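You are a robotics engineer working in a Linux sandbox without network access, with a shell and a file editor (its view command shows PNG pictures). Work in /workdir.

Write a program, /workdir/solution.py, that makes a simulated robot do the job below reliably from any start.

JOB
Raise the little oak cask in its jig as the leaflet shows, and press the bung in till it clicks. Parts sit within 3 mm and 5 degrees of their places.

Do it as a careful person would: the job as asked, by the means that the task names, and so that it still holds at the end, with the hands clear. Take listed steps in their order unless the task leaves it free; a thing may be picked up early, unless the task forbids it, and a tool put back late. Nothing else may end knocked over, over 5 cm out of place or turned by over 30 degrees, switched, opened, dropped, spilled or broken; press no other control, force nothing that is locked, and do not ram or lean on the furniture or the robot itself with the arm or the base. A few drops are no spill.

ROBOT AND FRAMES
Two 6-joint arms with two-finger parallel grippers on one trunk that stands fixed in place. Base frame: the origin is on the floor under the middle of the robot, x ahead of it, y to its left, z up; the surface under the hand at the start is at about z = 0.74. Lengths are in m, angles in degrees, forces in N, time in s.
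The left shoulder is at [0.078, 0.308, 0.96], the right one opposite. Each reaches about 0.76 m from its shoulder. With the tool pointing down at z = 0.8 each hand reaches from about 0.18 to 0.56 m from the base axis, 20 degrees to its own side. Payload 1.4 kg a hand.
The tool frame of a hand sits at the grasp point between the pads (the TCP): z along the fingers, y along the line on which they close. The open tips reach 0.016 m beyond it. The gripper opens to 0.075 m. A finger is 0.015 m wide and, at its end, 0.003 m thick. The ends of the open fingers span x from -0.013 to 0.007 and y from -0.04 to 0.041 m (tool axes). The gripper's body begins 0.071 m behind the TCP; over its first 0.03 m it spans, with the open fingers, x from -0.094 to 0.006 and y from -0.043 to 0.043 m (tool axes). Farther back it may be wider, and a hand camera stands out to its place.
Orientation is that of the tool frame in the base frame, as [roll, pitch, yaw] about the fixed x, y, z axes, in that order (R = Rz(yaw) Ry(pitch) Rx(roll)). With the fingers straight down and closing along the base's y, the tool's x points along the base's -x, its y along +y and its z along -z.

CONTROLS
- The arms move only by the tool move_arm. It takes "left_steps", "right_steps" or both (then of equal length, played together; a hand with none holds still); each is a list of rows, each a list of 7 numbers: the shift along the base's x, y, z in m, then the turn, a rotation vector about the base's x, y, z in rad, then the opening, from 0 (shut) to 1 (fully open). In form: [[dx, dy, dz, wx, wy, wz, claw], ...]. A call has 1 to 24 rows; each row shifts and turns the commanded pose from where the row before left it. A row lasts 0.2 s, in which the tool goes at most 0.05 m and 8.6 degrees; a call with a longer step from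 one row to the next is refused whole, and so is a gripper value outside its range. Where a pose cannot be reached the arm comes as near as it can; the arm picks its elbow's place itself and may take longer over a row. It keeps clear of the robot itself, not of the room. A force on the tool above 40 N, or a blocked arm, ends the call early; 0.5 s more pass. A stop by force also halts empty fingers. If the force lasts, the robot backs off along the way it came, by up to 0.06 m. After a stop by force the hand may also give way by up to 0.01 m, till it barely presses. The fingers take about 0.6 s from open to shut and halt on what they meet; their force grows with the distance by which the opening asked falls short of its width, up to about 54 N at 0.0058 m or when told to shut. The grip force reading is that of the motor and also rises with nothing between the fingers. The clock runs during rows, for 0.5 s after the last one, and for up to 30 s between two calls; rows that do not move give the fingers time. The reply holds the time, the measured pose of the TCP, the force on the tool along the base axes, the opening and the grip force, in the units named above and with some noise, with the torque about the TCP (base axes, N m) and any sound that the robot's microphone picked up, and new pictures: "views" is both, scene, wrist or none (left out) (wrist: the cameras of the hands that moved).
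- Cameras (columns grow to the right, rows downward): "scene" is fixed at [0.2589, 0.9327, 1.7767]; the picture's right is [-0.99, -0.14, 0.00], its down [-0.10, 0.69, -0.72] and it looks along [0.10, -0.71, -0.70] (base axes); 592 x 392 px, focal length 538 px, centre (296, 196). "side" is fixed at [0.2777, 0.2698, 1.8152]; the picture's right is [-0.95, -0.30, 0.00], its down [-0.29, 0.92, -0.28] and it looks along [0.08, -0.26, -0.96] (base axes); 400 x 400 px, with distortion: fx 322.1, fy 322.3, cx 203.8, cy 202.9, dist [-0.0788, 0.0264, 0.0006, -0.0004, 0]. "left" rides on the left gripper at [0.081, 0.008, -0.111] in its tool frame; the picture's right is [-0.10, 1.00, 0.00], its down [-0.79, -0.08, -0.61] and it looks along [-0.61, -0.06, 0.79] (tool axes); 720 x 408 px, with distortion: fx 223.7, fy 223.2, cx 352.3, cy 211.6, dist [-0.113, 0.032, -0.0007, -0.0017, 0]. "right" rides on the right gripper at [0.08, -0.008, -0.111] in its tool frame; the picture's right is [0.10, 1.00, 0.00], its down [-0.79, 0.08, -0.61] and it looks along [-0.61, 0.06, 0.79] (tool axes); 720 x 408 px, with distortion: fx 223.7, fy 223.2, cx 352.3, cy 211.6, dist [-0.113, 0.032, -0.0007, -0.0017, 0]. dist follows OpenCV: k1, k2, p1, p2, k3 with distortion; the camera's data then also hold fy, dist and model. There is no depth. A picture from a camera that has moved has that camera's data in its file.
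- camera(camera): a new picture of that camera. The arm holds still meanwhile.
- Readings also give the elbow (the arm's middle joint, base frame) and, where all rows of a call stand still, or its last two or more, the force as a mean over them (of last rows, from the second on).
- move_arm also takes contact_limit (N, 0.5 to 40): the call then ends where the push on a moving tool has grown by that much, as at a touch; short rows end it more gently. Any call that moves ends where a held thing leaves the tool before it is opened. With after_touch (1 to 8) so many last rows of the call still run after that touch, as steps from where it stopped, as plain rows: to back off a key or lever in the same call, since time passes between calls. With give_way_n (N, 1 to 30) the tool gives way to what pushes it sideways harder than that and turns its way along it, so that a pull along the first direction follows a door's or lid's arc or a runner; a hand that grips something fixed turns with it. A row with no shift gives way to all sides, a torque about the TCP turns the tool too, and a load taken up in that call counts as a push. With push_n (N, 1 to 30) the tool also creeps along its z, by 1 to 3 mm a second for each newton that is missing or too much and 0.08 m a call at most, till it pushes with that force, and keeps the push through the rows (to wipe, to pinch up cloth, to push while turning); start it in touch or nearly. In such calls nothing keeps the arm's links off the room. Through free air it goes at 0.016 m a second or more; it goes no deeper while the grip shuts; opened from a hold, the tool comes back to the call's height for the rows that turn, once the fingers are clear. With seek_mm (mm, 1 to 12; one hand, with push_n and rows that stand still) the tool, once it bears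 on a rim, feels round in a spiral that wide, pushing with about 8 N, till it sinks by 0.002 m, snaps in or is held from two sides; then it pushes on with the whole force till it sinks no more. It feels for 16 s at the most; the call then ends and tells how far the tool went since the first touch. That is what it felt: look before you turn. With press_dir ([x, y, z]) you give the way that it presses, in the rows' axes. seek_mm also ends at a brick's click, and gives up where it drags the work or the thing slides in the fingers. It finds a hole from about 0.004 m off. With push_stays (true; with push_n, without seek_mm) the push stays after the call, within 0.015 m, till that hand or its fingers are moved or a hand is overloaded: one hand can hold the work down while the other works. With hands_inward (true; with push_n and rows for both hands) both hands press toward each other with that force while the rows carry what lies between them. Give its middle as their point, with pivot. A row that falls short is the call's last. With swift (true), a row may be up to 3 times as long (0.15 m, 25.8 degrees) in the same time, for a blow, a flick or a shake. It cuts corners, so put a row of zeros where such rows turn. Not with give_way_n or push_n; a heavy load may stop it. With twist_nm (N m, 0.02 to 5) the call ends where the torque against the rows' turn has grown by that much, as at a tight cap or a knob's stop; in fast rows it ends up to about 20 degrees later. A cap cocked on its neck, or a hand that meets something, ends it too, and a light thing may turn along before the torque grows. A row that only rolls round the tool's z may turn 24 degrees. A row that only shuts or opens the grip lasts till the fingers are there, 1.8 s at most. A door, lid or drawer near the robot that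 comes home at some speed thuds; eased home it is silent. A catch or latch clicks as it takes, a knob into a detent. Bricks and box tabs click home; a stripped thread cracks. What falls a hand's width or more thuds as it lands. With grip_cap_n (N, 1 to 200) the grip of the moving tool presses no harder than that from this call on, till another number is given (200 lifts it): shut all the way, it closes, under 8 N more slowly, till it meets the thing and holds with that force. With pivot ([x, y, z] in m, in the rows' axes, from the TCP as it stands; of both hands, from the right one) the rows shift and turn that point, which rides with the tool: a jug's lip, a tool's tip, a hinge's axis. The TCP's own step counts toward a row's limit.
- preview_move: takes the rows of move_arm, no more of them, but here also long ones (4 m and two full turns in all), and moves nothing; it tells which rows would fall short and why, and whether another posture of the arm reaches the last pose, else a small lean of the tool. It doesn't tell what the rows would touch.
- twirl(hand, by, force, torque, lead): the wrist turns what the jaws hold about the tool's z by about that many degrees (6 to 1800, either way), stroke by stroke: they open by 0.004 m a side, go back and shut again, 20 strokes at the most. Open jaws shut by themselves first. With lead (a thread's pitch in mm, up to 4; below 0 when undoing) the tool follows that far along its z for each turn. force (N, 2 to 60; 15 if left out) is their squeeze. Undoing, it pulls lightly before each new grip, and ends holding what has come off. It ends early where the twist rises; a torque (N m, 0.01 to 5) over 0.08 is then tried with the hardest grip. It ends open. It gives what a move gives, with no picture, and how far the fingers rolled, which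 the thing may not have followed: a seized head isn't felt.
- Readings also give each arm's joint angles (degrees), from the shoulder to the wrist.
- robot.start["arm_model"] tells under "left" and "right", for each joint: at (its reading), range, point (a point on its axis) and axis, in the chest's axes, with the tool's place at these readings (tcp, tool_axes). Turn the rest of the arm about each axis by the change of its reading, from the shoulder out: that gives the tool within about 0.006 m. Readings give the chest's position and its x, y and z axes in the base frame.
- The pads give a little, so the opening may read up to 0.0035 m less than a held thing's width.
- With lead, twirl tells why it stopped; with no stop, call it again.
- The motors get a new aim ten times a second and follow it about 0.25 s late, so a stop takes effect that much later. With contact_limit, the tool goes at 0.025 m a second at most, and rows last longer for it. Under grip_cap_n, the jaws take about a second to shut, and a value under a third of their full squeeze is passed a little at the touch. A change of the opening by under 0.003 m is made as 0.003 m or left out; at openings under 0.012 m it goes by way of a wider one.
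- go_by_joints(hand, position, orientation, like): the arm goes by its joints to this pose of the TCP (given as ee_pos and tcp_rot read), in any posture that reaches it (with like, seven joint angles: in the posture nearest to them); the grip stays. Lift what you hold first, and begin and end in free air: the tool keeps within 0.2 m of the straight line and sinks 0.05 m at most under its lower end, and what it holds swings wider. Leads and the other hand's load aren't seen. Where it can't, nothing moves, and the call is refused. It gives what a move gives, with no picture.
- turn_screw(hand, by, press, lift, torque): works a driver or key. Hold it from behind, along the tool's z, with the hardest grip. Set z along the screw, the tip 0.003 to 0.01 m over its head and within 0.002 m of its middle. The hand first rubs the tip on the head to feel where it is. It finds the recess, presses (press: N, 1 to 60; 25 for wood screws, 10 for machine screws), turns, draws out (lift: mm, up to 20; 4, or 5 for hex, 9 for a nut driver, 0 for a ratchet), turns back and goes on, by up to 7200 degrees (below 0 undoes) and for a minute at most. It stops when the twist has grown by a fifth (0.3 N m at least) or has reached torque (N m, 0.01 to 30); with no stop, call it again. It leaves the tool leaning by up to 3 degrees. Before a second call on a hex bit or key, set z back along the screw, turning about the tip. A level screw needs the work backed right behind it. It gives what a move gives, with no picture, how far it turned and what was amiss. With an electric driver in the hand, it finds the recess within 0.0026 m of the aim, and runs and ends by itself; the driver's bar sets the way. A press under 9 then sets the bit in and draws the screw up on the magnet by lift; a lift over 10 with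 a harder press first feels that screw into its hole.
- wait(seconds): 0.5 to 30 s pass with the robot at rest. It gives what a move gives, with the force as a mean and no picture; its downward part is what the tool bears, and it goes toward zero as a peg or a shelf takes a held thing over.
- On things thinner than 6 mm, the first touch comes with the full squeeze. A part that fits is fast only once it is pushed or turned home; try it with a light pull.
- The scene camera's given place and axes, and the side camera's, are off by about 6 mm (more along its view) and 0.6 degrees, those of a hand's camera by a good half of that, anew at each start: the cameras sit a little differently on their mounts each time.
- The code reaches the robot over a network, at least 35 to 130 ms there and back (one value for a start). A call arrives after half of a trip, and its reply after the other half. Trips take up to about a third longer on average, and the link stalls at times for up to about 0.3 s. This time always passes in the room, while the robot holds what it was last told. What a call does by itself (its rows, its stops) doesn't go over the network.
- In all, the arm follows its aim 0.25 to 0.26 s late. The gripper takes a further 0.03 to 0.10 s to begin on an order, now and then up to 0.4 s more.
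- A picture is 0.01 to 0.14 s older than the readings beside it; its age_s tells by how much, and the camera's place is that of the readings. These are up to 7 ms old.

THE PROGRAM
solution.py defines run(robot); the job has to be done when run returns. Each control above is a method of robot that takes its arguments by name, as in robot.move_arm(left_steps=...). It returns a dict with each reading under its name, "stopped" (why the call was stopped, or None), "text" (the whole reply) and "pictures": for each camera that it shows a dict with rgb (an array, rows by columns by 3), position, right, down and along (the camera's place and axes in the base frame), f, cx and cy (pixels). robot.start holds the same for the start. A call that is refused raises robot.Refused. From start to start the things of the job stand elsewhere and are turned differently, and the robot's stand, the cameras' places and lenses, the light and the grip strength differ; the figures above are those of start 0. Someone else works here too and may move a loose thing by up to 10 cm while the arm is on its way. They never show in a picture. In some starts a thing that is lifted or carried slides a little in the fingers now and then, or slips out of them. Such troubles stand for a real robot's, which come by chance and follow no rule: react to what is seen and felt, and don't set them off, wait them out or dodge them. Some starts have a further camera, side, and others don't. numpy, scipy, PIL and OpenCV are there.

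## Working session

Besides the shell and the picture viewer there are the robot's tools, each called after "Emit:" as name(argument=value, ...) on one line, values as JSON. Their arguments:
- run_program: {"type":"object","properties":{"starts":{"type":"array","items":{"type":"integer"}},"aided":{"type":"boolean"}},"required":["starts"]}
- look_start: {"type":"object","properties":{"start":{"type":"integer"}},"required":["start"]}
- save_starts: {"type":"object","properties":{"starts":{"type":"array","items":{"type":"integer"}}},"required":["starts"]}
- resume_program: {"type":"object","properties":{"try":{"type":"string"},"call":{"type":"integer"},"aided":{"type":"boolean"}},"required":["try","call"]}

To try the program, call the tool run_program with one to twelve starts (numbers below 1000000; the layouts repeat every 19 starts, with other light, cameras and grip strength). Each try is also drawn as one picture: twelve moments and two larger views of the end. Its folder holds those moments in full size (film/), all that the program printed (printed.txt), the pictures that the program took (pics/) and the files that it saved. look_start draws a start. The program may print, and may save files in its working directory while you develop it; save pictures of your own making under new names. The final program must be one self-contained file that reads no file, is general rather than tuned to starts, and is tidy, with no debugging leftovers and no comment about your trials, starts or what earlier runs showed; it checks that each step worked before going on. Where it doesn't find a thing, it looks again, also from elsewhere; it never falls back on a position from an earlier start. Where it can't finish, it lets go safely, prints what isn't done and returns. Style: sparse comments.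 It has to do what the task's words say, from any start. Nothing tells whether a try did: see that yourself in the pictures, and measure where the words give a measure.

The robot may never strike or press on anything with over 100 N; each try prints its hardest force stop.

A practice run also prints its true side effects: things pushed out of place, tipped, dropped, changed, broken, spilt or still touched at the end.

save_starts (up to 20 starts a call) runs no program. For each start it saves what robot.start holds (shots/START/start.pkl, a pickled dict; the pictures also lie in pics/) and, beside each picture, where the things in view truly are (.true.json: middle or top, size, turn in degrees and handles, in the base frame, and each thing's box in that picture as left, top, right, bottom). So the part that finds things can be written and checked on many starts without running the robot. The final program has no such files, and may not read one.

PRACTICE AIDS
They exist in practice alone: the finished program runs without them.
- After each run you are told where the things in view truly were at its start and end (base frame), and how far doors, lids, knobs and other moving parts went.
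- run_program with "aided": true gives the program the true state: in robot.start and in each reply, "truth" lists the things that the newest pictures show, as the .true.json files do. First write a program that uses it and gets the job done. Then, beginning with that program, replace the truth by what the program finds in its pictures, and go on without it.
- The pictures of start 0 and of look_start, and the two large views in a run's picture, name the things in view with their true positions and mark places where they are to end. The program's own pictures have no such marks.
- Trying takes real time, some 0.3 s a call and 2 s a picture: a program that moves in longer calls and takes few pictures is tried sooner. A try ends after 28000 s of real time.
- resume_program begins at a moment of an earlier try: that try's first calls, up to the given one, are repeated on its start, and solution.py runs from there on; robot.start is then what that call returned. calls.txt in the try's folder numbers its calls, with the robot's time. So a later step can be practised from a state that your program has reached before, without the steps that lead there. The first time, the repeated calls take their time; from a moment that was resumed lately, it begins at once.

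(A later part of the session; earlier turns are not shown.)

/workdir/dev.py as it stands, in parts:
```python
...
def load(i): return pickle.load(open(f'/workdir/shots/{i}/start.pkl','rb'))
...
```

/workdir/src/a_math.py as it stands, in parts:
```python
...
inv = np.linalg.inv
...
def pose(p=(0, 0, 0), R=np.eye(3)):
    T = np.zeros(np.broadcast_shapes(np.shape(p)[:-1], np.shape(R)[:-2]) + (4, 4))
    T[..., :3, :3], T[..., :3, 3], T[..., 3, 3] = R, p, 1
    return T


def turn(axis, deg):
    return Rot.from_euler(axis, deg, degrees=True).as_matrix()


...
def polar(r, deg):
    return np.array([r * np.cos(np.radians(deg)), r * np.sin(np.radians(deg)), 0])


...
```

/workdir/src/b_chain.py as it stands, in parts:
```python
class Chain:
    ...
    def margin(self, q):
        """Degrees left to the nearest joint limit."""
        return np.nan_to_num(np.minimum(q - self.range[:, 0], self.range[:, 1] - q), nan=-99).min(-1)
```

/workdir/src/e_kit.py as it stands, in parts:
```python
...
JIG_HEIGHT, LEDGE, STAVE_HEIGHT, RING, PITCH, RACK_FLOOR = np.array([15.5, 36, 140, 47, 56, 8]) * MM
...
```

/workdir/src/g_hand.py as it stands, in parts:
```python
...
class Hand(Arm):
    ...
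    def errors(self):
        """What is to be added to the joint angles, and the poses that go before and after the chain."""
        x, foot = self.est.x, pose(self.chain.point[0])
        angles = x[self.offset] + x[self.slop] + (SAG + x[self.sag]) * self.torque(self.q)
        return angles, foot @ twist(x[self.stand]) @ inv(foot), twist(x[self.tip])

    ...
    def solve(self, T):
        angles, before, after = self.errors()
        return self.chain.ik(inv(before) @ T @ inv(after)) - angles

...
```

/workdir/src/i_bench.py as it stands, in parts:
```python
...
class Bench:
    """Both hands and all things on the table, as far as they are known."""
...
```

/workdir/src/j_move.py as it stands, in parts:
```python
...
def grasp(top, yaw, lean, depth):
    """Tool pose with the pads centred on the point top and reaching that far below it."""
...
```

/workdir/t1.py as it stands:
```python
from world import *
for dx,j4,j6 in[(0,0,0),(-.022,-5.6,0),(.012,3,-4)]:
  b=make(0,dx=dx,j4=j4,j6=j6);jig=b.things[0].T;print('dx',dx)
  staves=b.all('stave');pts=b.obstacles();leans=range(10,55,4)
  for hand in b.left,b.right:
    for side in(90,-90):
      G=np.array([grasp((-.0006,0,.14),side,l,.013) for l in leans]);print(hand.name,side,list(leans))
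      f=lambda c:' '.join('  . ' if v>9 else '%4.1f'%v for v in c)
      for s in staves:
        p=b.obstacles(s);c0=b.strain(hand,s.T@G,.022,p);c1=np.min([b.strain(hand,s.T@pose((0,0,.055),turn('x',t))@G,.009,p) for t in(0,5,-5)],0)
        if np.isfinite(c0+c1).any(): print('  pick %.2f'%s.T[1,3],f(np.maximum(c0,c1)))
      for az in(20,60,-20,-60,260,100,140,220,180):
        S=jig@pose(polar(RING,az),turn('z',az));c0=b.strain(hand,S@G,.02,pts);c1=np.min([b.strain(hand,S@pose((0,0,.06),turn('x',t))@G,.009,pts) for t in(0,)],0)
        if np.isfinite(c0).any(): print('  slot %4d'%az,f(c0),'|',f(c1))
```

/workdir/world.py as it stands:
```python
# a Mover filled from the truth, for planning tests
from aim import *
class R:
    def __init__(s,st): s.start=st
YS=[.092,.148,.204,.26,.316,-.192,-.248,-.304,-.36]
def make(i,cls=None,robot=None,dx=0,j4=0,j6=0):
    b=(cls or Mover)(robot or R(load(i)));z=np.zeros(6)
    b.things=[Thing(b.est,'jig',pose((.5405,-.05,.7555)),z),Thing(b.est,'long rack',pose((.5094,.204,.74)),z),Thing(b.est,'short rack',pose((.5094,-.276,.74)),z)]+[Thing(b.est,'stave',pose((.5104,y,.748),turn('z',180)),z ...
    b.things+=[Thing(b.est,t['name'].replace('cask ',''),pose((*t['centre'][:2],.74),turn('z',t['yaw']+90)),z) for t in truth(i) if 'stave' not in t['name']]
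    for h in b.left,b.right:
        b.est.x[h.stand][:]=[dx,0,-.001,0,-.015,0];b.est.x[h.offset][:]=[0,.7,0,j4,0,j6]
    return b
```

```bash
cd /workdir && cat src/h_room.py src/i_bench.py src/j_move.py; cat aim.py fake.py zv.py exp/log.py calib.py
```

```text
TABLE_Z = 0.74


class Solid:
    """A convex piece of the hand or of what it holds, in the tool's frame."""

    def __init__(self, points):
        hull = ConvexHull(points)
        self.corners = hull.points[hull.vertices]
        self.planes = np.unique(hull.equations.round(5), axis=0).astype('f4')
        self.middle = self.corners.mean(0)
        self.size = norm(self.corners - self.middle, axis=1).max()

    def distance(self, tools, points, far):
        """How far it is from the table and from the points at each pose of the tool; below zero it cuts them."""
        out = np.minimum((tools[:, 2, :3] @ self.corners.T).min(1) + tools[:, 2, 3] - TABLE_Z, far)
        middle = tools[:, :3, :3] @ self.middle + tools[:, :3, 3]
        i, j = np.nonzero(cdist(middle, points) < self.size + far)
        local = np.einsum('nab,na->nb', tools[i, :3, :3], points[j] - tools[i, :3, 3])
        np.minimum.at(out, i, (local @ self.planes[:, :3].T + self.planes[:, 3]).max(1))
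        return out


def finger_solids(width, first=0):
    outline = finger_outline(width)
    return [Solid(outline[a:b].reshape(-1, 3) * (1, side, 1)) for a, b in [(0, 3), (2, 4), (3, 5)][first:]
            for side in (1, -1)]


BODY = [Solid(box(*np.array(spans) * MM)) for spans in [
    ((-94, 13), (-57, 57), (-105, -57)), ((-82, -6), (-40, 40), (-215, -105)), ((-10, 88), (-14, 14), (-127, -111))]]


def crust(things):
    """Points on the things, about 5 mm apart, for the hand to keep clear of."""
    points = np.vstack([apply(t.T, t.mesh.dots) for t in things] + [np.zeros((1, 3))])
    return points[points[:, 2] > TABLE_Z + 0.006]


def clearance(solids, tools, points, far=0.03):
    tools = np.reshape(tools, (-1, 4, 4))
    return np.min([s.distance(tools, points, far) for s in solids], 0)


def skeleton(chain, q):
    """Points along the forearm, the hand and its camera."""
    T, joints, _ = chain.frames(q)
    ends = [joints[..., 2, :], joints[..., 3, :]] + [T[..., :3, :3] @ p + T[..., :3, 3] for p in np.array(
        [(-0.044, 0, -0.19), (-0.044, 0, -0.08), (0, 0, -0.02), (0.05, 0, -0.118)])]
    return np.stack([a + (b - a) * t for a, b in zip(ends, ends[1:]) for t in (0.25, 0.5, 0.75, 1)], -2)


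def between(a, b, step):
    n = int(np.ceil(np.abs(b - a).max() / step)) + 1
    return a + (b - a) * np.linspace(0, 1, n + 1)[1:, None]
KIT = {'jig': 1, 'rack': 2, 'head': 1, 'bottom': 1, 'small hoop': 2, 'large hoop': 2, 'bung': 1}
LOOSE = ('head', 'bottom', 'small hoop', 'large hoop', 'bung')
YAWS = {'jig': range(-40, 50, 20), 'rack': (-3, 0, 3)}


def rib_turn(picture, camera, T):
    """The turn that lines the bottom up with the way its rib and grain run in the picture."""
    span = np.arange(-27, 28) * MM
    X = box(span, span, [0.026]).reshape(len(span), len(span), 3)
    gx, gy = np.gradient(sample(picture.tone, picture.lens.pixels(apply(inv(camera) @ T, X)))[..., 0])
    return np.angle(((gx + 1j * gy) ** 2)[norm(X[..., :2], axis=2) < 0.027].sum(), deg=True) / 2


def in_sight(picture, camera, thing):
    """Whether the thing lies in the picture and shows a fair part of its outline."""
    inside = picture.lens.inside(picture.lens.pixels(apply(inv(camera) @ thing.T, thing.mesh.dots)), 2)
    alone = Scene(picture.lens, camera, [(thing.mesh, thing.T)]).outline(0)
    return inside.mean() > 0.8 and thing.shown > max(0.4 * len(alone['X']), 10)


class Failed(Exception):
    """The job cannot go on."""


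class Bench:
    """Both hands and all things on the table, as far as they are known."""

    def __init__(self, robot):
        self.est, self.things = Filter(), []
        self.left, self.right = Hand(robot, 'left', self.est), Hand(robot, 'right', self.est)

    def other(self, hand):
        return self.left if hand is self.right else self.right

    def all(self, kind):
        return [thing for thing in self.things if thing.kind == kind]

    def hiding(self, hand, things=()):
        return [Fingers(hand), Fingers(self.other(hand))] + [t for t in self.things if t not in things]

    def look(self, hand, rough=False):
        """Takes a picture and brings everything in it up to date."""
        picture = hand.photo()
        self.update(hand, picture, self.things, rough)
        return picture

    def update(self, hand, picture, things, rough=False):
        align(self.est, hand, picture, things, self.hiding(hand, things), rough)

    def vacant(self, mesh, T, but=None):
        """Whether a thing could lie there, given the others on the table."""
        own = ConvexHull(apply(T, mesh.dots)[:, :2])
        for other in self.things:
            if other is not but and not other.holder:
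                inside = (apply(other.T, other.mesh.dots)[:, :2] @ own.equations[:, :2].T + own.equations[:, 2]).max(1)
                if inside.min() < -0.012 or norm((other.T - T)[:2, 3]) < 0.04:
                    return False
        return True

    def find(self, hand, picture, kind, around, tiles, thing=None):
        """Looks for a thing of that kind on the table near a place; a known one is moved to where it is found."""
        camera, mesh = hand.camera(), STOCKED if kind == 'rack' else MESH[kind]
        height = TABLE_Z + JIG_HEIGHT * (kind == 'jig')
        offsets = box(*[(np.arange(n) - (n - 1) / 2) * 0.11 for n in tiles], [0])
        found = [hunt(picture, camera, mesh, pose(np.r_[around, height] + offset, turn('z', yaw)), 0.055)
                 for offset in offsets for yaw in YAWS.get(kind, [0])]
        found = [T for merit, T in sorted(found, key=lambda f: -f[0]) if merit > 0.33 and self.vacant(mesh, T, thing)]
        for T in found[:3]:
            yaws = range(-8, 9, 2) if kind in YAWS else [rib_turn(picture, camera, T) if kind == 'bottom' else 0]
            T = max((hunt(picture, camera, mesh, T @ pose(R=turn('z', yaw)), 0.004, 0.001, 200) for yaw in yaws),
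                    key=lambda f: f[0])[1]
            options = [('long rack', PITCH / 2), ('long rack', -PITCH / 2), ('short rack', 0)]
            for name, shift in options if kind == 'rack' else [(kind, 0)]:
                saved = self.est.x.copy(), self.est.P.copy()
                new = self.suppose(name, T @ pose((0, shift, 0)))
                self.update(hand, picture, new + [t for t in self.things if t is not thing])
                in_view = all(in_sight(picture, hand.camera(), t) for t in new)
                if in_view and min(t.seen for t in new) > (0.45 if kind == 'rack' else 0.6):
                    if thing:
                        thing.put(new[0].T, np.zeros(6), follows=new[0].motion())
                    else:
                        self.things += new
                    return True
                self.est.x, self.est.P = saved
                if not in_view:
                    break
        return False

    def suppose(self, kind, T):
        things = [Thing(self.est, kind, T, spread([40, 40, 0], [0, 0, 5]))]
        for slot in SLOTS.get(kind, []):
            things.append(Thing(self.est, 'stave', T @ slot, np.zeros(6)))
            things[-1].put(T @ slot, spread([1, 1, 0.2], [0.3, 0.6, 2]), follows=things[0].motion())
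        return things

    def missing(self):
        return [kind for kind, count in KIT.items() if sum(kind in t.kind for t in self.things) < count]

    def scan(self, hand, picture):
        """Adds the parts of the kit that a picture shows."""
        align(self.est, hand, picture, [Fingers(hand)], rough=True)
        if self.things:
            self.update(hand, picture, self.things, rough=True)
            self.things = [t for t in self.things
                           if t.kind not in LOOSE or t.seen > 0.3 or not in_sight(picture, hand.camera(), t)]
        for kind in self.missing():
            while kind in self.missing() and self.find(hand, picture, kind, (0.49, hand.tool()[1, 3]), (4, 3)):
                pass
            if not self.things:
                return
ROOM = 0.018


def grasp(top, yaw, lean, depth):
    """Tool pose with the pads centred on the point top and reaching that far below it."""
    outline = finger_outline(0)
    corners = np.r_[outline[2::-1, 0], outline[:3, 1]] @ downward(0, lean).T
    edge = np.vstack([np.linspace(a, b, 30) for a, b in zip(corners, corners[1:])])
    level = edge[:, 2].min() + depth
    touching = edge[edge[:, 2] <= level, 0]
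    return pose(top, turn('z', yaw)) @ pose((-(touching.min() + touching.max()) / 2, 0, -level), downward(0, lean))


class Mover(Bench):
    """Plans and makes the moves through free air."""

    def obstacles(self, but=None):
        return crust([t for t in self.things if t is not but and not t.holder])

    def strain(self, hand, tools, width, points, tight=0.005):
        """How awkward each tool pose is: near the end of the arm's reach or near things. Infinite if it cannot be."""
        shape, tools = tools.shape[:-2], tools.reshape(-1, 4, 4)
        q = hand.solve(tools)
        slack = np.nan_to_num([(hand.chain.margin(q) - 2) / 10, (q[:, 2] - 19) / 20, (78 - abs(q[:, 4] - 90)) / 25,
                               q[:, 0] * 0 + 1, q[:, 0] * 0 + 1], nan=-1)
        ok = slack.min(0) > 0
        if ok.any():
            slack[3, ok] = clearance(finger_solids(width), tools[ok], points, tight) / tight
            slack[4, ok] = (clearance(hand.body, tools[ok], points, 0.02) - 0.004) / 0.014
        cost = (np.maximum(1 - slack, 0) ** 2).sum(0) + 0.05 * ((q[:, 4] - 90) ** 2 + 0.3 * q[:, 5] ** 2) / 50 ** 2
        return np.where(slack.min(0) > 0, cost, np.inf).reshape(shape)

    def route(self, hand, goal):
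        """Postures to pass through so that the hand and its load keep clear of everything."""
        solids = hand.body + finger_solids(max(hand.width, hand.opening))
        if hand.held:
            solids.append(Solid(apply(hand.held.local, hand.held.mesh.dots)))
        points, other = self.obstacles(), self.other(hand)
        bones, ends, rng = skeleton(other.chain, other.q), np.array([hand.q, goal]), np.random.default_rng(0)

        def room(path):
            apart = cdist(skeleton(hand.chain, path).reshape(-1, 3), bones).reshape(len(path), -1).min(1)
            return np.minimum(clearance(solids, hand.tool(path), points, ROOM + 0.002), apart - 0.11)

        def free(a, b):
            path = between(a, b, 1.5)
            need = (at_ends - 0.002 + 0.0007 * np.abs(path[:, None] - ends).max(2)).min(1)
            return (room(path) > np.minimum(need, ROOM)).all()

        def exits(q):
            moves = rng.uniform(-1, 1, (120, 6)) * [0.09, 0.08, 0.08, 0.25, 0.25, 0.25] + [-0.06, 0, 0.07, 0, 0, 0]
            tools = nudge(hand.tool(q), moves * rng.uniform(0.3, 1.3, (120, 1)))
            near = hand.solve(tools)
            near = near[(hand.chain.margin(near) > 3) & (near[:, 2] > 20) & (tools[:, 0, 3] > 0.24)]
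            return [q] + [via for via in near[room(near) > ROOM][:24] if free(q, via)] if len(near) else [q]

        at_ends = room(ends)
        if free(*ends):
            return ends
        outs, ins = exits(ends[0]), exits(ends[1])
        ways = sorted((np.array([ends[0], a, b, ends[1]]) for a in outs for b in ins),
                      key=lambda way: norm(np.diff(way, axis=0) * [2, 2, 1.5, 1, 1, 0.5], axis=1).sum())
        for way in ways[:250]:
            if free(way[1], way[2]):
                return way
        raise Halted('no clear way')

    def travel(self, hand, T, **options):
        goal = hand.solve(T)
        if hand.chain.margin(goal) < 1:
            raise Halted('a pose was out of reach')
        way, path = self.route(hand, goal), []
        for a, b in zip(way, way[1:]):
            if np.abs(b - a).max() > 0:
                length = norm(np.diff(hand.tool(between(a, b, 3))[:, :3, 3], axis=0), axis=1).sum()
                path += list(a + (b - a) * eased(int(max(length / 0.028, np.abs(b - a).max() / 5.5)) + 3)[:, None])
        if path:
            hand.learn(hand.follow(path, **options))

    def park(self, hand):
        shoulder = hand.chain.point[0]
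        T = pose(shoulder + (0.25, 0.4 * shoulder[1], 0.1), downward(60 * shoulder[1], 12))
        if norm(gap(hand.tool(), T)[:3]) > 0.05:
            self.travel(hand, T, rest=0)

    def view(self, hand, at, distance, heading=0, elevation=60):
        """Goes to where the hand's camera has a clear sight of a point, from about that direction."""
        options = box(range(-90, 91, 10), range(35, 86, 5), (12, 20, 28), np.array([0.85, 1, 1.15]) * distance)
        tools = np.array([pose(at - d * downward(h, 90 - e)[:, 2], downward(h, 90 - e - up)) for h, e, up, d in options])
        tools = tools @ pose(-hand.mount[:3, 3])
        wanted = (((options - (heading, elevation, 20, distance)) / (60, 25, 25, 0.4 * distance)) ** 2).sum(1)
        cost = wanted + self.strain(hand, tools, OPEN, self.obstacles(), 0.025)
        self.travel(hand, tools[cost.argmin()])

    def survey(self):
        """Looks the table over till the whole kit is found, from other sides where the first looks do not do."""
        for hand in self.left, self.right:
            self.park(hand)
        for turn_by, elevation, x in (0, 62, 0.45), (20, 72, 0.5), (-20, 60, 0.4), (0, 80, 0.58):
            for hand, places in (self.right, (-0.06, -0.26, -0.44)), (self.left, (0.02, 0.18, 0.33)):
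                for y in places:
                    heading = turn_by + 90 * (y - hand.chain.point[0, 1])
                    self.view(hand, np.array([x, y, TABLE_Z]), 0.42, heading, elevation)
                    self.scan(hand, hand.photo())
                self.park(hand)
            if not self.missing():
                return
        raise Failed('could not find: ' + ', '.join(self.missing()))
from dev import *
def view(p,uv,f=1500,size=(600,600),roll=0,gamma=.65):
    "perspective view centred on pixel uv (coords in the upright-turned picture)"
    L=Lens(p);z=L.rays([(719-uv[0],407-uv[1])])[0];z/=norm(z);x=np.array([-1.,0,0]);x-=z*(x@z);x/=norm(x);R=np.c_[x,np.cross(z,x),z]@turn('z',roll)
    g=np.mgrid[:size[1],:size[0]];X=np.stack([(g[1]-size[0]/2)/f,(g[0]-size[1]/2)/f,g[0]*0+1],-1)@R.T
    m=L.pixels(X).astype('f4');im=cv2.remap(p['rgb'],m[...,0],m[...,1],cv2.INTER_LANCZOS4)[...,::-1].astype('f4')
    im=(255*(im/np.percentile(im,99.5)).clip(0,1)**gamma).astype('u1')
    for x in range(0,size[0],50): cv2.putText(im,str(x),(x,10),0,.35,(255,0,0));cv2.line(im,(x,0),(x,15),(255,0,0))
    for y in range(0,size[1],50): cv2.putText(im,str(y),(0,y),0,.35,(255,0,0));cv2.line(im,(0,y),(25,y),(255,0,0))
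    return im
def grid(ims,cols):
    while len(ims)%cols: ims.append(ims[0]*0)
    cv2.imwrite('v/a.png',np.vstack([np.hstack(ims[k:k+cols]) for k in range(0,len(ims),cols)]))
def logs(run): return pickle.load(open(f'runs/{run}/log.pkl','rb'))
# kinematics-only stand-in for the robot, to catch mistakes before a real try
from dev import *
class Fake:
    class Refused(Exception): pass
    def __init__(s,i):
        s.start=load(i);s.last=dict(s.start);s.T={h:pose(s.start[h+'_ee_pos'],turn('xyz',s.start[h+'_tcp_rot'])) for h in('left','right')};s.n=0
    def move_arm(s,**k):
        s.n+=1;s.last=dict(s.last)
        for h in s.T:
            for r in k.get(h+'_steps',[]): s.T[h]=nudge(s.T[h],np.array(r[:6]));s.last[h+'_width']=r[6]*.075
            s.last[h+'_ee_pos']=s.T[h][:3,3].copy();s.last[h+'_tcp_rot']=Rot.from_matrix(s.T[h][:3,:3]).as_euler('xyz',degrees=True)
        return s.last
    def camera(s,camera): return s.last
    def wait(s,**k): return s.last
    go_by_joints=wait
from calib import *
def zoomed(p,cam,th,at,f=1000,size=(480,400),draw=True):
    pc=Picture(p);L=pc.lens;z=apply(inv(cam),at);z/=norm(z);x=np.cross(z,cam[2,:3]);x/=norm(x);R=np.c_[x,np.cross(z,x),z]
    g=np.mgrid[:size[1],:size[0]];X=np.stack([(g[1]-size[0]/2)/f,(g[0]-size[1]/2)/f,g[0]*0+1],-1)@R.T
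    m=L.pixels(X).astype('f4');im=cv2.remap(p['rgb'],m[...,0],m[...,1],cv2.INTER_LANCZOS4)[...,::-1].astype('f4');im=(255*(im/np.percentile(im,99.5)).clip(0,1)**.8).astype('u1')
    sc=Scene(L,cam,[(t.mesh,t.T) for t in th])
    for i,t in enumerate(th):
        if not draw or getattr(t,'kind','')=='fingers': continue
        o=sc.outline(i)
        if len(o['X']):
            d,s=pc.edges(o,2);P=apply(inv(cam)@t.T,o['X'])@R;uv=P[:,:2]/P[:,2:]*f+np.array(size)/2
            for u,ok in zip(uv,(s>.3)&(abs(d)<1.3)):
                if abs(u).max()<2000: cv2.circle(im,tuple(np.round(u*8).astype(int)),9,(255,0,0) if ok else (0,0,255),-1,16,3)
    return im
if __name__=='__main__':
  ims=[]
  for s,h,k in [(3,'right',17),(14,'right',19),(9,'left',21),(1,'left',17),(2,'right',19),(12,'right',17)]:
    st,LOG,NOTE=logs(f'009_start{s}');C=pickle.load(open(f'cal_{s}.pkl','rb'));n=[n for n in NOTE if n[0]=='shot' and n[1]==h][k];p=LOG[n[2]][2]['pictures'][h];cam=C[h][2][k]['T']
    th=[t for t in loose(Filter(),truth(s)) if t.kind=='large hoop'];t=min(th,key=lambda t:norm(t.T[:3,3]-cam[:3,3]));ims.append(zoomed(p,cam,[t],t.T[:3,3]))
  grid(ims,3)
import pickle,time
np.set_printoptions(precision=3,suppress=True,linewidth=200)
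LOG=[];NOTE=[]
def logged(robot):
    for name in ['move_arm','wait','camera','go_by_joints']:
        def wrap_(f,name=name):
            def g(**k):
                r=f(**k);LOG.append((name,k,r));return r
            return g
        setattr(robot,name,wrap_(getattr(robot,name)))
def dump(robot):
    pickle.dump((robot.start,LOG,NOTE),open('log.pkl','wb'))
# per-picture camera poses against the known fixtures (development only)
from aim import *
class Cam:
    def __init__(s,est,T,sig): s.est,s.T0,s.at=est,T,est.add(sig)
    def camera(s): return nudge(s.T0,s.est.x[s.at])
    def camera_motion(s):
        J=np.zeros((6,len(s.est.x)));J[:,s.at]=at_origin(s.camera()[:3,3]);return J
RACKS={5:Mesh(rack_piece(5)),4:Mesh(rack_piece(4))};YS=[.092,.148,.204,.26,.316,-.192,-.248,-.304,-.36]
class Still:
    def __init__(s,mesh,T): s.mesh,s.T=mesh,T
def fixed(est):
    z=np.zeros(6)
    return [Thing(est,'jig',pose((.5405,-.05,.7555)),z),Thing(est,'rack',pose((.5094,.204,.74)),z,RACKS[5]),Thing(est,'rack',pose((.5094,-.276,.74)),z,RACKS[4])]+[Thing(est,'stave',pose((.5577-RING,y,.748),turn('z',180)),z) for y in YS]
def loose(est,tr,sig=spread([.5,.5,0],[0,0,1])):
    return [Thing(est,t['name'].replace('cask ',''),pose((*t['centre'][:2],.74),turn('z',t['yaw']+90)),sig) for t in tr if 'stave' not in t['name']]
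def overlay(p,things,sc=1.3,crop=None):
    im=cv2.resize((255*(p['rgb'][...,::-1]/255)**.75).astype('u1'),None,fx=sc,fy=sc,interpolation=cv2.INTER_CUBIC);pc=Picture(p)
    for t in things:
        if len(t.points['X']):
            d,s=pc.edges(t.points,2)
            for uv,ok in zip(t.points['uv'],(s>.3)&(abs(d)<1.3)): cv2.circle(im,tuple(np.round(((uv+.5)*sc-.5)*8).astype(int)),6,(255,0,0) if ok else (0,0,255),-1,16,3)
    im=im[::-1,::-1].copy()
    if crop: c=(np.array(crop)*sc).astype(int);im=im[c[1]:c[3],c[0]:c[2]].copy()
    return im
if __name__=='__main__':
    _,poses=pickle.load(open('ba2.pkl','rb'));_,MT=pickle.load(open('bah.pkl','rb'));ims=[];rows=[]
    for f,T in poses.items():
        s=7 if 'start7' in f else 5;h='left' if 'left' in f else 'right'
        if '004' in f[:9] and int(f[-13:-10])>22: continue
        est=Filter();cam=Cam(est,T,spread(2,.5));th=fixed(est)+loose(est,truth(s));p=pic(f);pc=Picture(p);t=time.time()
        align(est,cam,pc,th,[Still(hand_mesh(.075),T@inv(MT[f'{h}{s}']))])
        print(f[5:],est.x[:6]*[1e3,1e3,1e3,57,57,57],''.join('%d'%min(9,t.seen*10) if t.shown>20 else '.' for t in th),round(time.time()-t,2))
        if any(k in f for k in ['7/pics/016','5/pics/073','5/pics/150','7/pics/021']): ims.append(overlay(p,th))
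        for t in th:
            o=t.points
            if t.seen>.4:
                o=select(o,(o['stuff'][:,0]==o['stuff'][:,1])&(o['stuff'][:,2]==o['stuff'][:,3])&(np.ptp(o['up'][:,:2],axis=1)<.3)&(np.ptp(o['up'][:,2:],axis=1)<.3))
                if len(o['X']): v=np.log(sample(pc.rgb,o['uv'][:,None]+o['normal'][:,None]*np.array([[-2],[2]]))+12);rows.append((o['stuff'][:,1:3],o['up'][:,1:3],v[:,1]-v[:,0]))
    grid(ims,2);pickle.dump(rows,open('colour.pkl','wb'))
```

View /workdir/start0/pics/000_scene.png

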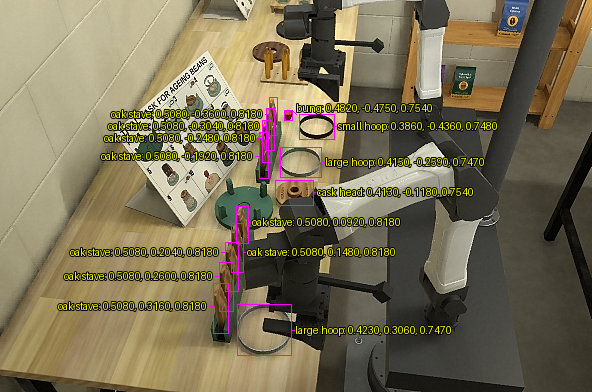

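```bash
cd /workdir && export OMP_NUM_THREADS=1 && cat > t4.py <<'E'
from world import *
b=make(0)
for h in b.left,b.right:
    c=h.chain;print(c.range.T,c.point,c.length,np.degrees(c.slant),c.wrist,h.mount)
for i in range(19):
    s=load(i);b=Bench(R(s));print(i,b.left.chain.point[0],b.right.chain.point[0],s['chest position'],'side' in s['pictures'])
E
python3 t4.py; python3 t1.py
```

```text
[[-148.  -88.    2.  -88.    2. -118.]
 [ 173.  118.  175.   88.  178.  118.]] [[0.06  0.3   0.919]
 [0.08  0.3   0.96 ]
 [0.08  0.3   1.224]
 [0.325 0.3   1.284]
 [0.399 0.3   1.324]
 [0.434 0.3   1.284]] [0.264 0.252 0.074] [ 0.017 76.24  90.002] [-0.044 -0.    -0.166] [[-0.098 -0.785 -0.612  0.081]
 [ 0.995 -0.079 -0.058  0.009]
 [-0.003 -0.615  0.789 -0.11 ]
 [ 0.     0.     0.     1.   ]]
[[-148.  -88.    2.  -88.    2. -118.]
 [ 173.  118.  175.   88.  178.  118.]] [[ 0.06  -0.3    0.919]
 [ 0.08  -0.3    0.96 ]
 [ 0.08  -0.3    1.224]
 [ 0.325 -0.3    1.284]
 [ 0.399 -0.3    1.323]
 [ 0.434 -0.3    1.284]] [0.264 0.252 0.074] [ 0.005 76.231 90.06 ] [-0.044 -0.    -0.166] [[ 0.097 -0.785 -0.611  0.081]
 [ 0.995  0.076  0.06  -0.007]
 [-0.001 -0.614  0.789 -0.112]
 [ 0.     0.     0.     1.   ]]
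0 [0.06  0.3   0.919] [ 0.06  -0.3    0.919] [-0.0, -0.0, 0.96] True
1 [0.06  0.3   0.919] [ 0.06  -0.3    0.919] [0.0001, -0.0001, 0.96] True
2 [0.06  0.3   0.919] [ 0.06  -0.3    0.919] [-0.0001, -0.0001, 0.9601] True
3 [0.06  0.3   0.919] [ 0.06  -0.3    0.919] [0.0002, -0.0002, 0.96] True
4 [0.06  0.3   0.919] [ 0.06  -0.3    0.919] [0.0001, 0.0001, 0.96] True
5 [0.06  0.3   0.919] [ 0.06  -0.3    0.919] [-0.0, -0.0001, 0.96] True
6 [0.06  0.3   0.919] [ 0.06  -0.3    0.919] [-0.0001, -0.0, 0.96] True
7 [0.06  0.3   0.919] [ 0.06  -0.3    0.919] [0.0, 0.0, 0.9601] True
8 [0.06  0.3   0.919] [ 0.06  -0.3    0.919] [-0.0001, 0.0, 0.9603] True
9 [0.06  0.3   0.919] [ 0.06  -0.3    0.919] [-0.0001, -0.0001, 0.96] True
10 [0.06  0.3   0.919] [ 0.06  -0.3    0.919] [0.0, -0.0002, 0.96] True
11 [0.06  0.3   0.919] [ 0.06  -0.3    0.919] [-0.0001, 0.0, 0.96] True
12 [0.06  0.3   0.919] [ 0.06  -0.3    0.919] [0.0, 0.0001, 0.9599] True
13 [0.06  0.3   0.919] [ 0.06  -0.3    0.919] [0.0, -0.0001, 0.9602] True
14 [0.06  0.3   0.919] [ 0.06  -0.3    0.919] [0.0001, 0.0001, 0.96] True
15 [0.06  0.3   0.919] [ 0.06  -0.3    0.919] [0.0001, 0.0, 0.9601] True
16 [0.06  0.3   0.919] [ 0.06  -0.3    0.919] [-0.0, 0.0, 0.9599] True
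17 [0.06  0.3   0.919] [ 0.06  -0.3    0.919] [0.0001, -0.0, 0.96] True
18 [0.06  0.3   0.919] [ 0.06  -0.3    0.919] [0.0, 0.0001, 0.96] True
dx 0
left 90 [10, 14, 18, 22, 26, 30, 34, 38, 42, 46, 50, 54]
  pick 0.09   .    .   0.6  0.2  0.0  0.1  0.0  0.1  0.1  0.4   .    . 
  pick 0.15   .   0.6  0.3  0.2  0.1  0.1  0.1  0.1  0.1  0.4   .    . 
  pick 0.20  0.7  0.6  0.5  0.4  0.3  0.3  0.2  0.2  0.1  0.2  0.3  0.5
  pick 0.26  0.9  0.9  0.8  0.8  0.7  0.7  0.7  0.8  0.8  1.0   .    . 
  pick 0.32  0.9  1.0   .    .    .    .    .    .    .    .    .    . 
  slot  260   .    .    .    .    .    .    .    .   0.0  0.0  0.0  0.0 |   .    .    .    .    .    .    .    .    .   0.4  0.0  0.0
  slot  220   .    .    .    .    .   0.2  0.0  0.0  0.0  0.0  0.0  0.0 |   .    .    .    .    .    .    .   0.0  0.0  0.0  0.0  0.0
  slot  180   .    .    .    .    .    .   0.1  0.0  0.0  0.1  0.6   .  |   .    .    .    .    .    .    .    .   0.1  0.0  0.0  0.1
left -90 [10, 14, 18, 22, 26, 30, 34, 38, 42, 46, 50, 54]
  pick 0.26  0.9   .    .    .    .    .    .    .    .    .    .    . 
  pick 0.32  0.9  0.9  0.9  0.9  1.0  1.1   .    .    .    .    .    . 
  slot   20   .    .    .    .    .    .    .    .    .   0.1  0.3  0.8 |   .    .    .    .    .    .    .    .    .    .   0.7  0.0
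  slot   60   .    .    .    .    .   0.9  0.0  0.0  0.0  0.0  0.0  0.0 |   .    .    .    .    .    .    .   0.0  0.0  0.0  0.0  0.0
  slot  100   .    .    .    .    .   0.3  0.0  0.0  0.0  0.0  0.0  0.0 |   .    .    .    .    .    .    .   0.2  0.0  0.0  0.0  0.0
right 90 [10, 14, 18, 22, 26, 30, 34, 38, 42, 46, 50, 54]
  pick -0.25  1.0   .    .    .    .    .    .    .    .    .    .    . 
  pick -0.30  0.9  0.9  1.0  1.0   .    .    .    .    .    .    .    . 
  pick -0.36  0.8  0.7  0.7  0.7  0.6  0.5  0.5  0.4  0.4  0.5   .    . 
  slot  -20   .    .    .    .    .    .   0.7  0.0  0.0  0.0  0.3  0.8 |   .    .    .    .    .    .    .    .   0.5  0.0  0.0  0.0
  slot  -60   .    .    .   0.0  0.0  0.0  0.0  0.0  0.0  0.0  0.0  0.0 |   .    .    .    .   0.7  0.0  0.0  0.0  0.0  0.0  0.0  0.0
  slot  260   .   0.7  0.0  0.0  0.0  0.0  0.0  0.0  0.0  0.0  0.0  0.0 |   .    .    .   0.4  0.0  0.0  0.0  0.0  0.0  0.0  0.0  0.0
  slot  220   .   0.7  0.3  0.2  0.1  0.1  0.1  0.1  0.1  0.1  0.1  0.1 |   .    .    .    .    .    .    .    .    .    .    .    . 
right -90 [10, 14, 18, 22, 26, 30, 34, 38, 42, 46, 50, 54]
  pick 0.09   .    .    .    .    .    .    .    .    .   0.1  0.1  0.0
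  pick 0.15   .    .    .    .    .    .    .    .    .    .    .   0.2
  pick -0.19  0.7  0.6  0.4  0.3  0.2  0.2  0.1  0.1  0.1  0.4   .    . 
  pick -0.25  0.8  0.8  0.8  0.7  0.6  0.6  0.6  0.6  0.6  0.6  0.7  0.9
  pick -0.30  0.9  0.9  1.0   .    .    .    .    .    .    .    .    . 
  pick -0.36  1.0   .    .    .    .    .    .    .    .    .    .    . 
  slot   60   .    .    .    .    .    .    .    .    .    .   0.3  0.1 |   .    .    .    .    .    .    .    .    .    .    .    . 
  slot  100   .    .    .    .   0.0  0.0  0.0  0.0  0.0  0.0  0.0  0.0 |   .    .    .    .    .   0.5  0.0  0.0  0.0  0.0  0.0  0.0
  slot  140   .    .   0.0  0.0  0.0  0.0  0.0  0.0  0.0  0.0  0.0  0.0 |   .    .    .    .   0.0  0.0  0.0  0.0  0.0  0.0  0.0  0.0
  slot  180   .   0.2  0.0  0.0  0.0  0.0  0.0  0.0  0.1  0.1  0.6   .  |   .    .    .    .   0.7  0.1  0.0  0.0  0.1  0.1  0.1  0.1
dx -0.022
left 90 [10, 14, 18, 22, 26, 30, 34, 38, 42, 46, 50, 54]
  pick 0.09   .    .    .    .    .    .   0.5  0.2  0.1  0.4   .    . 
  pick 0.15   .    .    .    .    .    .    .   0.8  0.6  0.4   .    . 
  slot  260   .    .    .    .    .    .    .    .    .   0.0  0.0  0.0 |   .    .    .    .    .    .    .    .    .    .   0.3  0.0
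  slot  220   .    .    .    .    .    .   0.1  0.0  0.0  0.0  0.0  0.0 |   .    .    .    .    .    .    .    .   0.0  0.0  0.0  0.0
  slot  180   .    .    .    .    .    .    .   0.8  0.0  0.1  0.6   .  |   .    .    .    .    .    .    .    .    .    .   0.1  0.1
left -90 [10, 14, 18, 22, 26, 30, 34, 38, 42, 46, 50, 54]
  slot   20   .    .    .    .    .    .    .    .    .    .   1.0  0.8 |   .    .    .    .    .    .    .    .    .    .    .    . 
  slot   60   .    .    .    .    .    .    .   0.0  0.0  0.0  0.0  0.0 |   .    .    .    .    .    .    .    .   0.0  0.0  0.0  0.0
  slot  100   .    .    .    .    .    .   0.8  0.0  0.0  0.0  0.0  0.0 |   .    .    .    .    .    .    .    .   0.3  0.0  0.0  0.0
right 90 [10, 14, 18, 22, 26, 30, 34, 38, 42, 46, 50, 54]
  slot  -20   .    .    .    .    .    .    .    .   0.3  0.0  0.3  0.8 |   .    .    .    .    .    .    .    .    .    .   0.1  0.0
  slot  -60   .    .    .    .   0.1  0.0  0.0  0.0  0.0  0.0  0.0  0.0 |   .    .    .    .    .    .   0.0  0.0  0.0  0.0  0.0  0.0
  slot  260   .    .    .   0.0  0.0  0.0  0.0  0.0  0.0  0.0  0.0  0.0 |   .    .    .    .   1.7  0.0  0.0  0.0  0.0  0.0  0.0  0.0
  slot  220   .    .    .    .    .    .    .   0.9  0.6  0.4  0.3  0.2 |   .    .    .    .    .    .    .    .    .    .    .    . 
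right -90 [10, 14, 18, 22, 26, 30, 34, 38, 42, 46, 50, 54]
  pick 0.09   .    .    .    .    .    .    .    .    .    .   0.6  0.1
  slot  100   .    .    .    .    .   0.0  0.0  0.0  0.0  0.0  0.0  0.0 |   .    .    .    .    .    .   0.6  0.0  0.0  0.0  0.0  0.0
  slot  140   .    .    .   0.1  0.0  0.0  0.0  0.0  0.0  0.0  0.0  0.0 |   .    .    .    .    .   0.0  0.0  0.0  0.0  0.0  0.0  0.0
  slot  180   .    .    .   0.9  0.1  0.0  0.0  0.0  0.1  0.1  0.6   .  |   .    .    .    .    .    .    .   0.3  0.1  0.1  0.1  0.1
dx 0.012
left 90 [10, 14, 18, 22, 26, 30, 34, 38, 42, 46, 50, 54]
  pick 0.09  0.7  0.2  0.0  0.0  0.0  0.0  0.0  0.1  0.1  0.4   .    . 
  pick 0.15  0.1  0.0  0.0  0.0  0.0  0.0  0.1  0.1  0.1  0.4   .    . 
  pick 0.20  0.1  0.1  0.1  0.0  0.0  0.1  0.1  0.1  0.1  0.2  0.3  0.5
  pick 0.26  0.1  0.1  0.1  0.1  0.1  0.1  0.1  0.1  0.2  0.2  0.3  0.4
  pick 0.32  0.2  0.2  0.2  0.3  0.4  0.5  0.7  1.0   .    .    .    . 
  slot  260   .    .    .    .    .    .    .   0.5  0.0  0.0  0.0  0.0 |   .    .    .    .    .    .    .    .    .   0.0  0.0  0.0
  slot  220   .    .    .    .    .   0.0  0.0  0.0  0.0  0.0  0.0  0.0 |   .    .    .    .    .    .   0.1  0.0  0.0  0.0  0.0  0.0
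  slot  180   .    .    .    .    .   0.1  0.0  0.0  0.0  0.1  0.6   .  |   .    .    .    .    .    .    .   0.2  0.0  0.0  0.0  0.1
left -90 [10, 14, 18, 22, 26, 30, 34, 38, 42, 46, 50, 54]
  pick 0.15  0.8   .    .    .    .    .    .    .    .    .    .    . 
  pick 0.20  0.3  0.6  0.9   .    .    .    .    .    .    .    .    . 
  pick 0.26  0.2  0.3  0.4  0.5  0.7  1.0   .    .    .    .    .    . 
  pick 0.32  0.2  0.2  0.2  0.2  0.2  0.2  0.3  0.4  0.5  0.7   .    . 
  slot   20   .    .    .    .    .    .    .    .   0.2  0.0  0.3  0.8 |   .    .    .    .    .    .    .    .    .    .   0.0  0.0
  slot   60   .    .    .    .    .   0.0  0.0  0.0  0.0  0.0  0.0  0.0 |   .    .    .    .    .    .   0.3  0.0  0.0  0.0  0.0  0.0
  slot  100   .    .    .    .   0.8  0.0  0.0  0.0  0.0  0.0  0.0  0.0 |   .    .    .    .    .    .   0.7  0.0  0.0  0.0  0.0  0.0
right 90 [10, 14, 18, 22, 26, 30, 34, 38, 42, 46, 50, 54]
  pick -0.19  0.4  0.7   .    .    .    .    .    .    .    .    .    . 
  pick -0.25  0.2  0.3  0.4  0.6  0.9   .    .    .    .    .    .    . 
  pick -0.30  0.2  0.2  0.2  0.2  0.3  0.3  0.4  0.5  0.7  1.0   .    . 
  pick -0.36  0.1  0.1  0.1  0.1  0.1  0.1  0.1  0.1  0.1  0.4   .    . 
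  slot  -20   .    .    .    .    .   0.9  0.0  0.0  0.0  0.0  0.3  0.8 |   .    .    .    .    .    .    .   0.8  0.0  0.0  0.0  0.0
  slot  -60   .    .   0.4  0.0  0.0  0.0  0.0  0.0  0.0  0.0  0.0  0.0 |   .    .    .    .   0.0  0.0  0.0  0.0  0.0  0.0  0.0  0.0
  slot  260   .   0.0  0.0  0.0  0.0  0.0  0.0  0.0  0.0  0.0  0.0  0.0 |   .    .    .   0.0  0.0  0.0  0.0  0.0  0.0  0.0  0.0  0.0
  slot  220  0.1  0.0  0.0  0.1  0.1  0.1  0.1  0.1  0.1  0.1  0.1  0.1 |   .    .    .    .    .    .    .   1.0  0.7  0.6  0.5  0.5
right -90 [10, 14, 18, 22, 26, 30, 34, 38, 42, 46, 50, 54]
  pick 0.09   .    .    .    .    .    .    .    .   0.1  0.0  0.0  0.0
  pick 0.15   .    .    .    .    .    .    .    .    .    .   0.3  0.0
  pick -0.19  0.1  0.1  0.0  0.0  0.0  0.1  0.1  0.1  0.1  0.4   .    . 
  pick -0.25  0.1  0.1  0.1  0.1  0.1  0.1  0.1  0.1  0.1  0.2  0.2  0.4
  pick -0.30  0.2  0.2  0.2  0.2  0.3  0.4  0.5  0.7  0.9   .    .    . 
  pick -0.36  0.2  0.3  0.5  0.7  1.0   .    .    .    .    .    .    . 
  slot   60   .    .    .    .    .    .    .    .    .   0.3  0.1  0.1 |   .    .    .    .    .    .    .    .    .    .    .    . 
  slot  100   .    .    .   0.3  0.0  0.0  0.0  0.0  0.0  0.0  0.0  0.0 |   .    .    .    .    .   0.0  0.0  0.0  0.0  0.0  0.0  0.0
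  slot  140   .   0.3  0.0  0.0  0.0  0.0  0.0  0.0  0.0  0.0  0.0  0.0 |   .    .    .   0.0  0.0  0.0  0.0  0.0  0.0  0.0  0.0  0.0
  slot  220  0.6   .    .    .    .    .    .    .    .    .    .    .  |   .    .    .    .    .    .    .    .    .    .    .    . 
  slot  180  0.0  0.0  0.0  0.0  0.0  0.0  0.0  0.0  0.1  0.1  0.6   .  |   .    .    .   0.3  0.0  0.0  0.0  0.0  0.1  0.1  0.1  0.1
```

```bash
cd /workdir && export OMP_NUM_THREADS=1 && cat > t5.py <<'E'
from world import *
def slack(hand,T):
    c=hand.chain;angles,before,after=hand.errors();T=inv(before)@T@inv(after)
    R=T[...,:3,:3];w=T[...,:3,3]+R@c.wrist-c.point[0];hd=np.arctan2(w[...,1],w[...,0]);ah=np.stack([np.cos(hd),np.sin(hd),0*hd],-1)
    z=R[...,2];pitch=np.arctan2((z*ah).sum(-1),z[...,2]);sh=c.point[1]-c.point[0];l1,l2,l3=c.length
    x=np.hypot(w[...,0],w[...,1])-sh[0]-l3*np.sin(pitch);y=w[...,2]-sh[2]-l3*np.cos(pitch)
    return (l1+l2-np.hypot(x,y))*1000
for dx,j4,j6 in[(-.022,-5.6,0),(0,0,0)]:
  b=make(0,dx=dx,j4=j4,j6=j6);jig=b.things[0].T;print('dx',dx)
  staves=b.all('stave');leans=range(0,61,5)
  for hand in b.left,b.right:
    for side in(90,-90):
      G=np.array([grasp((-.0006,0,.14),side,l,.013) for l in leans]);print(hand.name,side,list(leans))
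      def f(T):
        s=slack(hand,T);m=hand.chain.margin(hand.solve(T))
        return ' '.join('%3d%s'%(a,'*' if a>0 and b<3 else ' ') if a>-30 else '  . ' for a,b in zip(s,m))
      for s in staves:
        if slack(hand,s.T@G).max()>-30 and (s.T[1,3]>0)==(hand is b.left): print('  pick %5.2f'%s.T[1,3],f(s.T@G))
      for az in(20,60,-20,-60,260,100,140,220,180):
        S=jig@pose(polar(RING,az),turn('z',az))
        if slack(hand,S@G).max()>0: print('  slot %5d'%az,f(S@G))
E
python3 t5.py
```

```text
dx -0.022
left 90 [0, 5, 10, 15, 20, 25, 30, 35, 40, 45, 50, 55, 60]
  pick  0.09 -26  -18  -11   -3    4*  11   19   26   33   40   47   53   60 
  pick  0.15  -4    1*   7*  12   18   23   28   33   38   42   46   49   52 
  pick  0.20  13*  16*  20   23   26   29   32   34   36   37   38   38   37 
  pick  0.26  24   26   27   28   29   29   29   29   28*  27*  25*  22*  18*
  pick  0.32  30   29   28   27   25*  23*  21*  18*  15*  11*   7*   2*  -3 
  slot   260   .    .    .    .    .    .    .    .  -12    6   23   40   56 
  slot   220   .    .    .    .    .    .  -10   10   31   51   71   89  106 
  slot   180   .    .    .    .    .    .  -18   -6    6   18   31   44   56 
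left -90 [0, 5, 10, 15, 20, 25, 30, 35, 40, 45, 50, 55, 60]
  pick  0.09   3*  -4  -12  -21    .    .    .    .    .    .    .    .    . 
  pick  0.15  18*  12*   6*   0   -7  -14  -22    .    .    .    .    .    . 
  pick  0.20  27   23*  19*  15*  10*   4*   0   -6  -12  -19  -26    .    . 
  pick  0.26  30   29   27   24*  22*  19*  15*  12*   7*   3*  -2   -7  -13 
  pick  0.32  27   28   28   28   28   27   26*  25*  23*  21*  17*  14*   9*
  slot    20   .    .    .    .    .    .    .    .    .  -14    1   16   31 
  slot    60   .    .    .    .    .    .  -17    4   25   46   66   84  101 
  slot   100   .    .    .    .    .  -27  -11    4   20   35   51   66   80 
right 90 [0, 5, 10, 15, 20, 25, 30, 35, 40, 45, 50, 55, 60]
  pick -0.19  26   22*  17*  12*   6*   1*  -4  -11  -17  -24    .    .    . 
  pick -0.25  31   28   26*  23*  20*  16*  12*   8*   3*  -1   -6  -12  -19 
  pick -0.30  29   29   29   28   27   26*  25*  23*  20*  17*  14*   9*   5*
  pick -0.36  21*  23   25   27   29   30   31   32   32   31   30   28*  26*
  slot   -20   .    .    .    .    .    .  -29  -15   -1   13   27   41   55 
  slot   -60   .    .    .    .  -18    2   23   44   66   86  106  125  142 
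  slot   260   .    .    .  -13    4   21   39   57   75   93  111  127  143 
  slot   220 -23  -18  -13   -8   -4    0    3*   7*  11   14   16   19   20 
  slot   180   1*  -8  -18  -28    .    .    .    .    .    .    .    .    . 
right -90 [0, 5, 10, 15, 20, 25, 30, 35, 40, 45, 50, 55, 60]
  pick -0.19   9*  13*  18   21   25   29   32   34   37   39   40   41   41 
  pick -0.25  22   24   26   28   29   30   30   31   30   29   28*  26*  23*
  pick -0.30  29   29   28   28   27*  25*  23*  21*  18*  15*  11*   6*   1*
  pick -0.36  30   28   25*  22*  18*  14*  10*   5*   0*  -4  -10  -16  -22 
  slot    60   .    .    .    .    .    .    .    .    .  -20   -9    0   11 
  slot   260   1* -15    .    .    .    .    .    .    .    .    .    .    . 
  slot   100   .    .    .    .    .  -10    9   29   49   68   87  105  122 
  slot   140   .    .    .  -19    0   19   40   60   80  100  119  138  155 
  slot   180   .  -26  -16   -7    1*  11   20   29   38   47   56   65   75 
dx 0
left 90 [0, 5, 10, 15, 20, 25, 30, 35, 40, 45, 50, 55, 60]
  pick  0.09  -8    0    7   15   23   31   39   46   54   61   68   75   81 
  pick  0.15  14   20   26   32   38   44   49   54   59   63   67   70   73 
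  pick  0.20  32   36   40   43   47   50   53   55   57   58   59   59   58 
  pick  0.26  44   46   47   49   49   50   50   50   49   47   45   42   39*
  pick  0.32  50   50   49   47   46   43   41   38   35   31*  26*  21*  16*
  slot   260   .    .    .    .    .    .    .  -16    2   20   38   55   70 
  slot   220   .    .    .    .    .  -15    5   26   47   68   88  106  123 
  slot   180   .    .    .    .  -26  -13    0   12   25   38   51   64   76 
left -90 [0, 5, 10, 15, 20, 25, 30, 35, 40, 45, 50, 55, 60]
  pick  0.09  23   15    6*  -2  -11  -21    .    .    .    .    .    .    . 
  pick  0.15  38   32   25   18*  11*   3*  -3  -11  -19  -28    .    .    . 
  pick  0.20  48   44   39   34   29   24*  18*  12*   6*   0   -7  -14  -21 
  pick  0.26  51   49   47   45   42   39   35   31   27*  22*  17*  11*   5*
  pick  0.32  48   48   49   49   48   48   47   45   43   41   37   34*  29*
  slot    20   .    .    .    .    .    .    .  -29  -12    4   21   36   51 
  slot    60   .    .    .    .    .  -20    0   22   43   64   84  102  120 
  slot   100   .    .    .    .  -26  -10    4   20   35   50   66   81   95 
right 90 [0, 5, 10, 15, 20, 25, 30, 35, 40, 45, 50, 55, 60]
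  pick -0.19  46   42   37   32   26   20*  14*   7*   0*  -6  -13  -20  -27 
  pick -0.25  51   49   46   43   40   36   32   28*  23*  18*  12*   6*   0 
  pick -0.30  49   49   49   49   48   46   45   43   40   37   34*  29*  24*
  pick -0.36  41   43   46   48   49   51   52   52   52   52   51   49   46 
  slot   -20   .    .    .    .    .  -24  -10    4   19   33   48   62   76 
  slot   -60   .    .    .  -19    0   21   42   64   85  106  126  145  162 
  slot   260   .  -27  -11    5   22   40   57   75   93  110  128  144  160 
  slot   140  15*  -4  -23    .    .    .    .    .    .    .    .    .    . 
  slot   220  -3    0*   4*   9   13   17   20   23   26   29   31   32   33 
  slot   180  20*   9*   0  -10  -21    .    .    .    .    .    .    .    . 
right -90 [0, 5, 10, 15, 20, 25, 30, 35, 40, 45, 50, 55, 60]
  pick -0.19  29   33   37   42   45   49   52   55   58   60   61   62   62 
  pick -0.25  42   44   46   48   49   50   51   51   51   50   48   46   43 
  pick -0.30  50   49   49   48   47   45   43   41   38   35   31*  26*  21*
  pick -0.36  51   48   45   42   38   34   30   25*  20*  14*   8*   2*  -3 
  slot    60   .    .    .    .    .    .    .  -24  -14   -4    5   14   24 
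  slot   260  20*   3* -13    .    .    .    .    .    .    .    .    .    . 
  slot   100   .    .    .    .  -13    6   26   46   66   85  104  122  139 
  slot   140   .    .  -21   -2   17   37   58   78   98  118  138  157  174 
  slot   220  13    9*   4*  -1   -6  -12  -19  -25    .    .    .    .    . 
  slot   180 -17   -8    1*  10   20   30   39   49   58   68   77   87   96 
```

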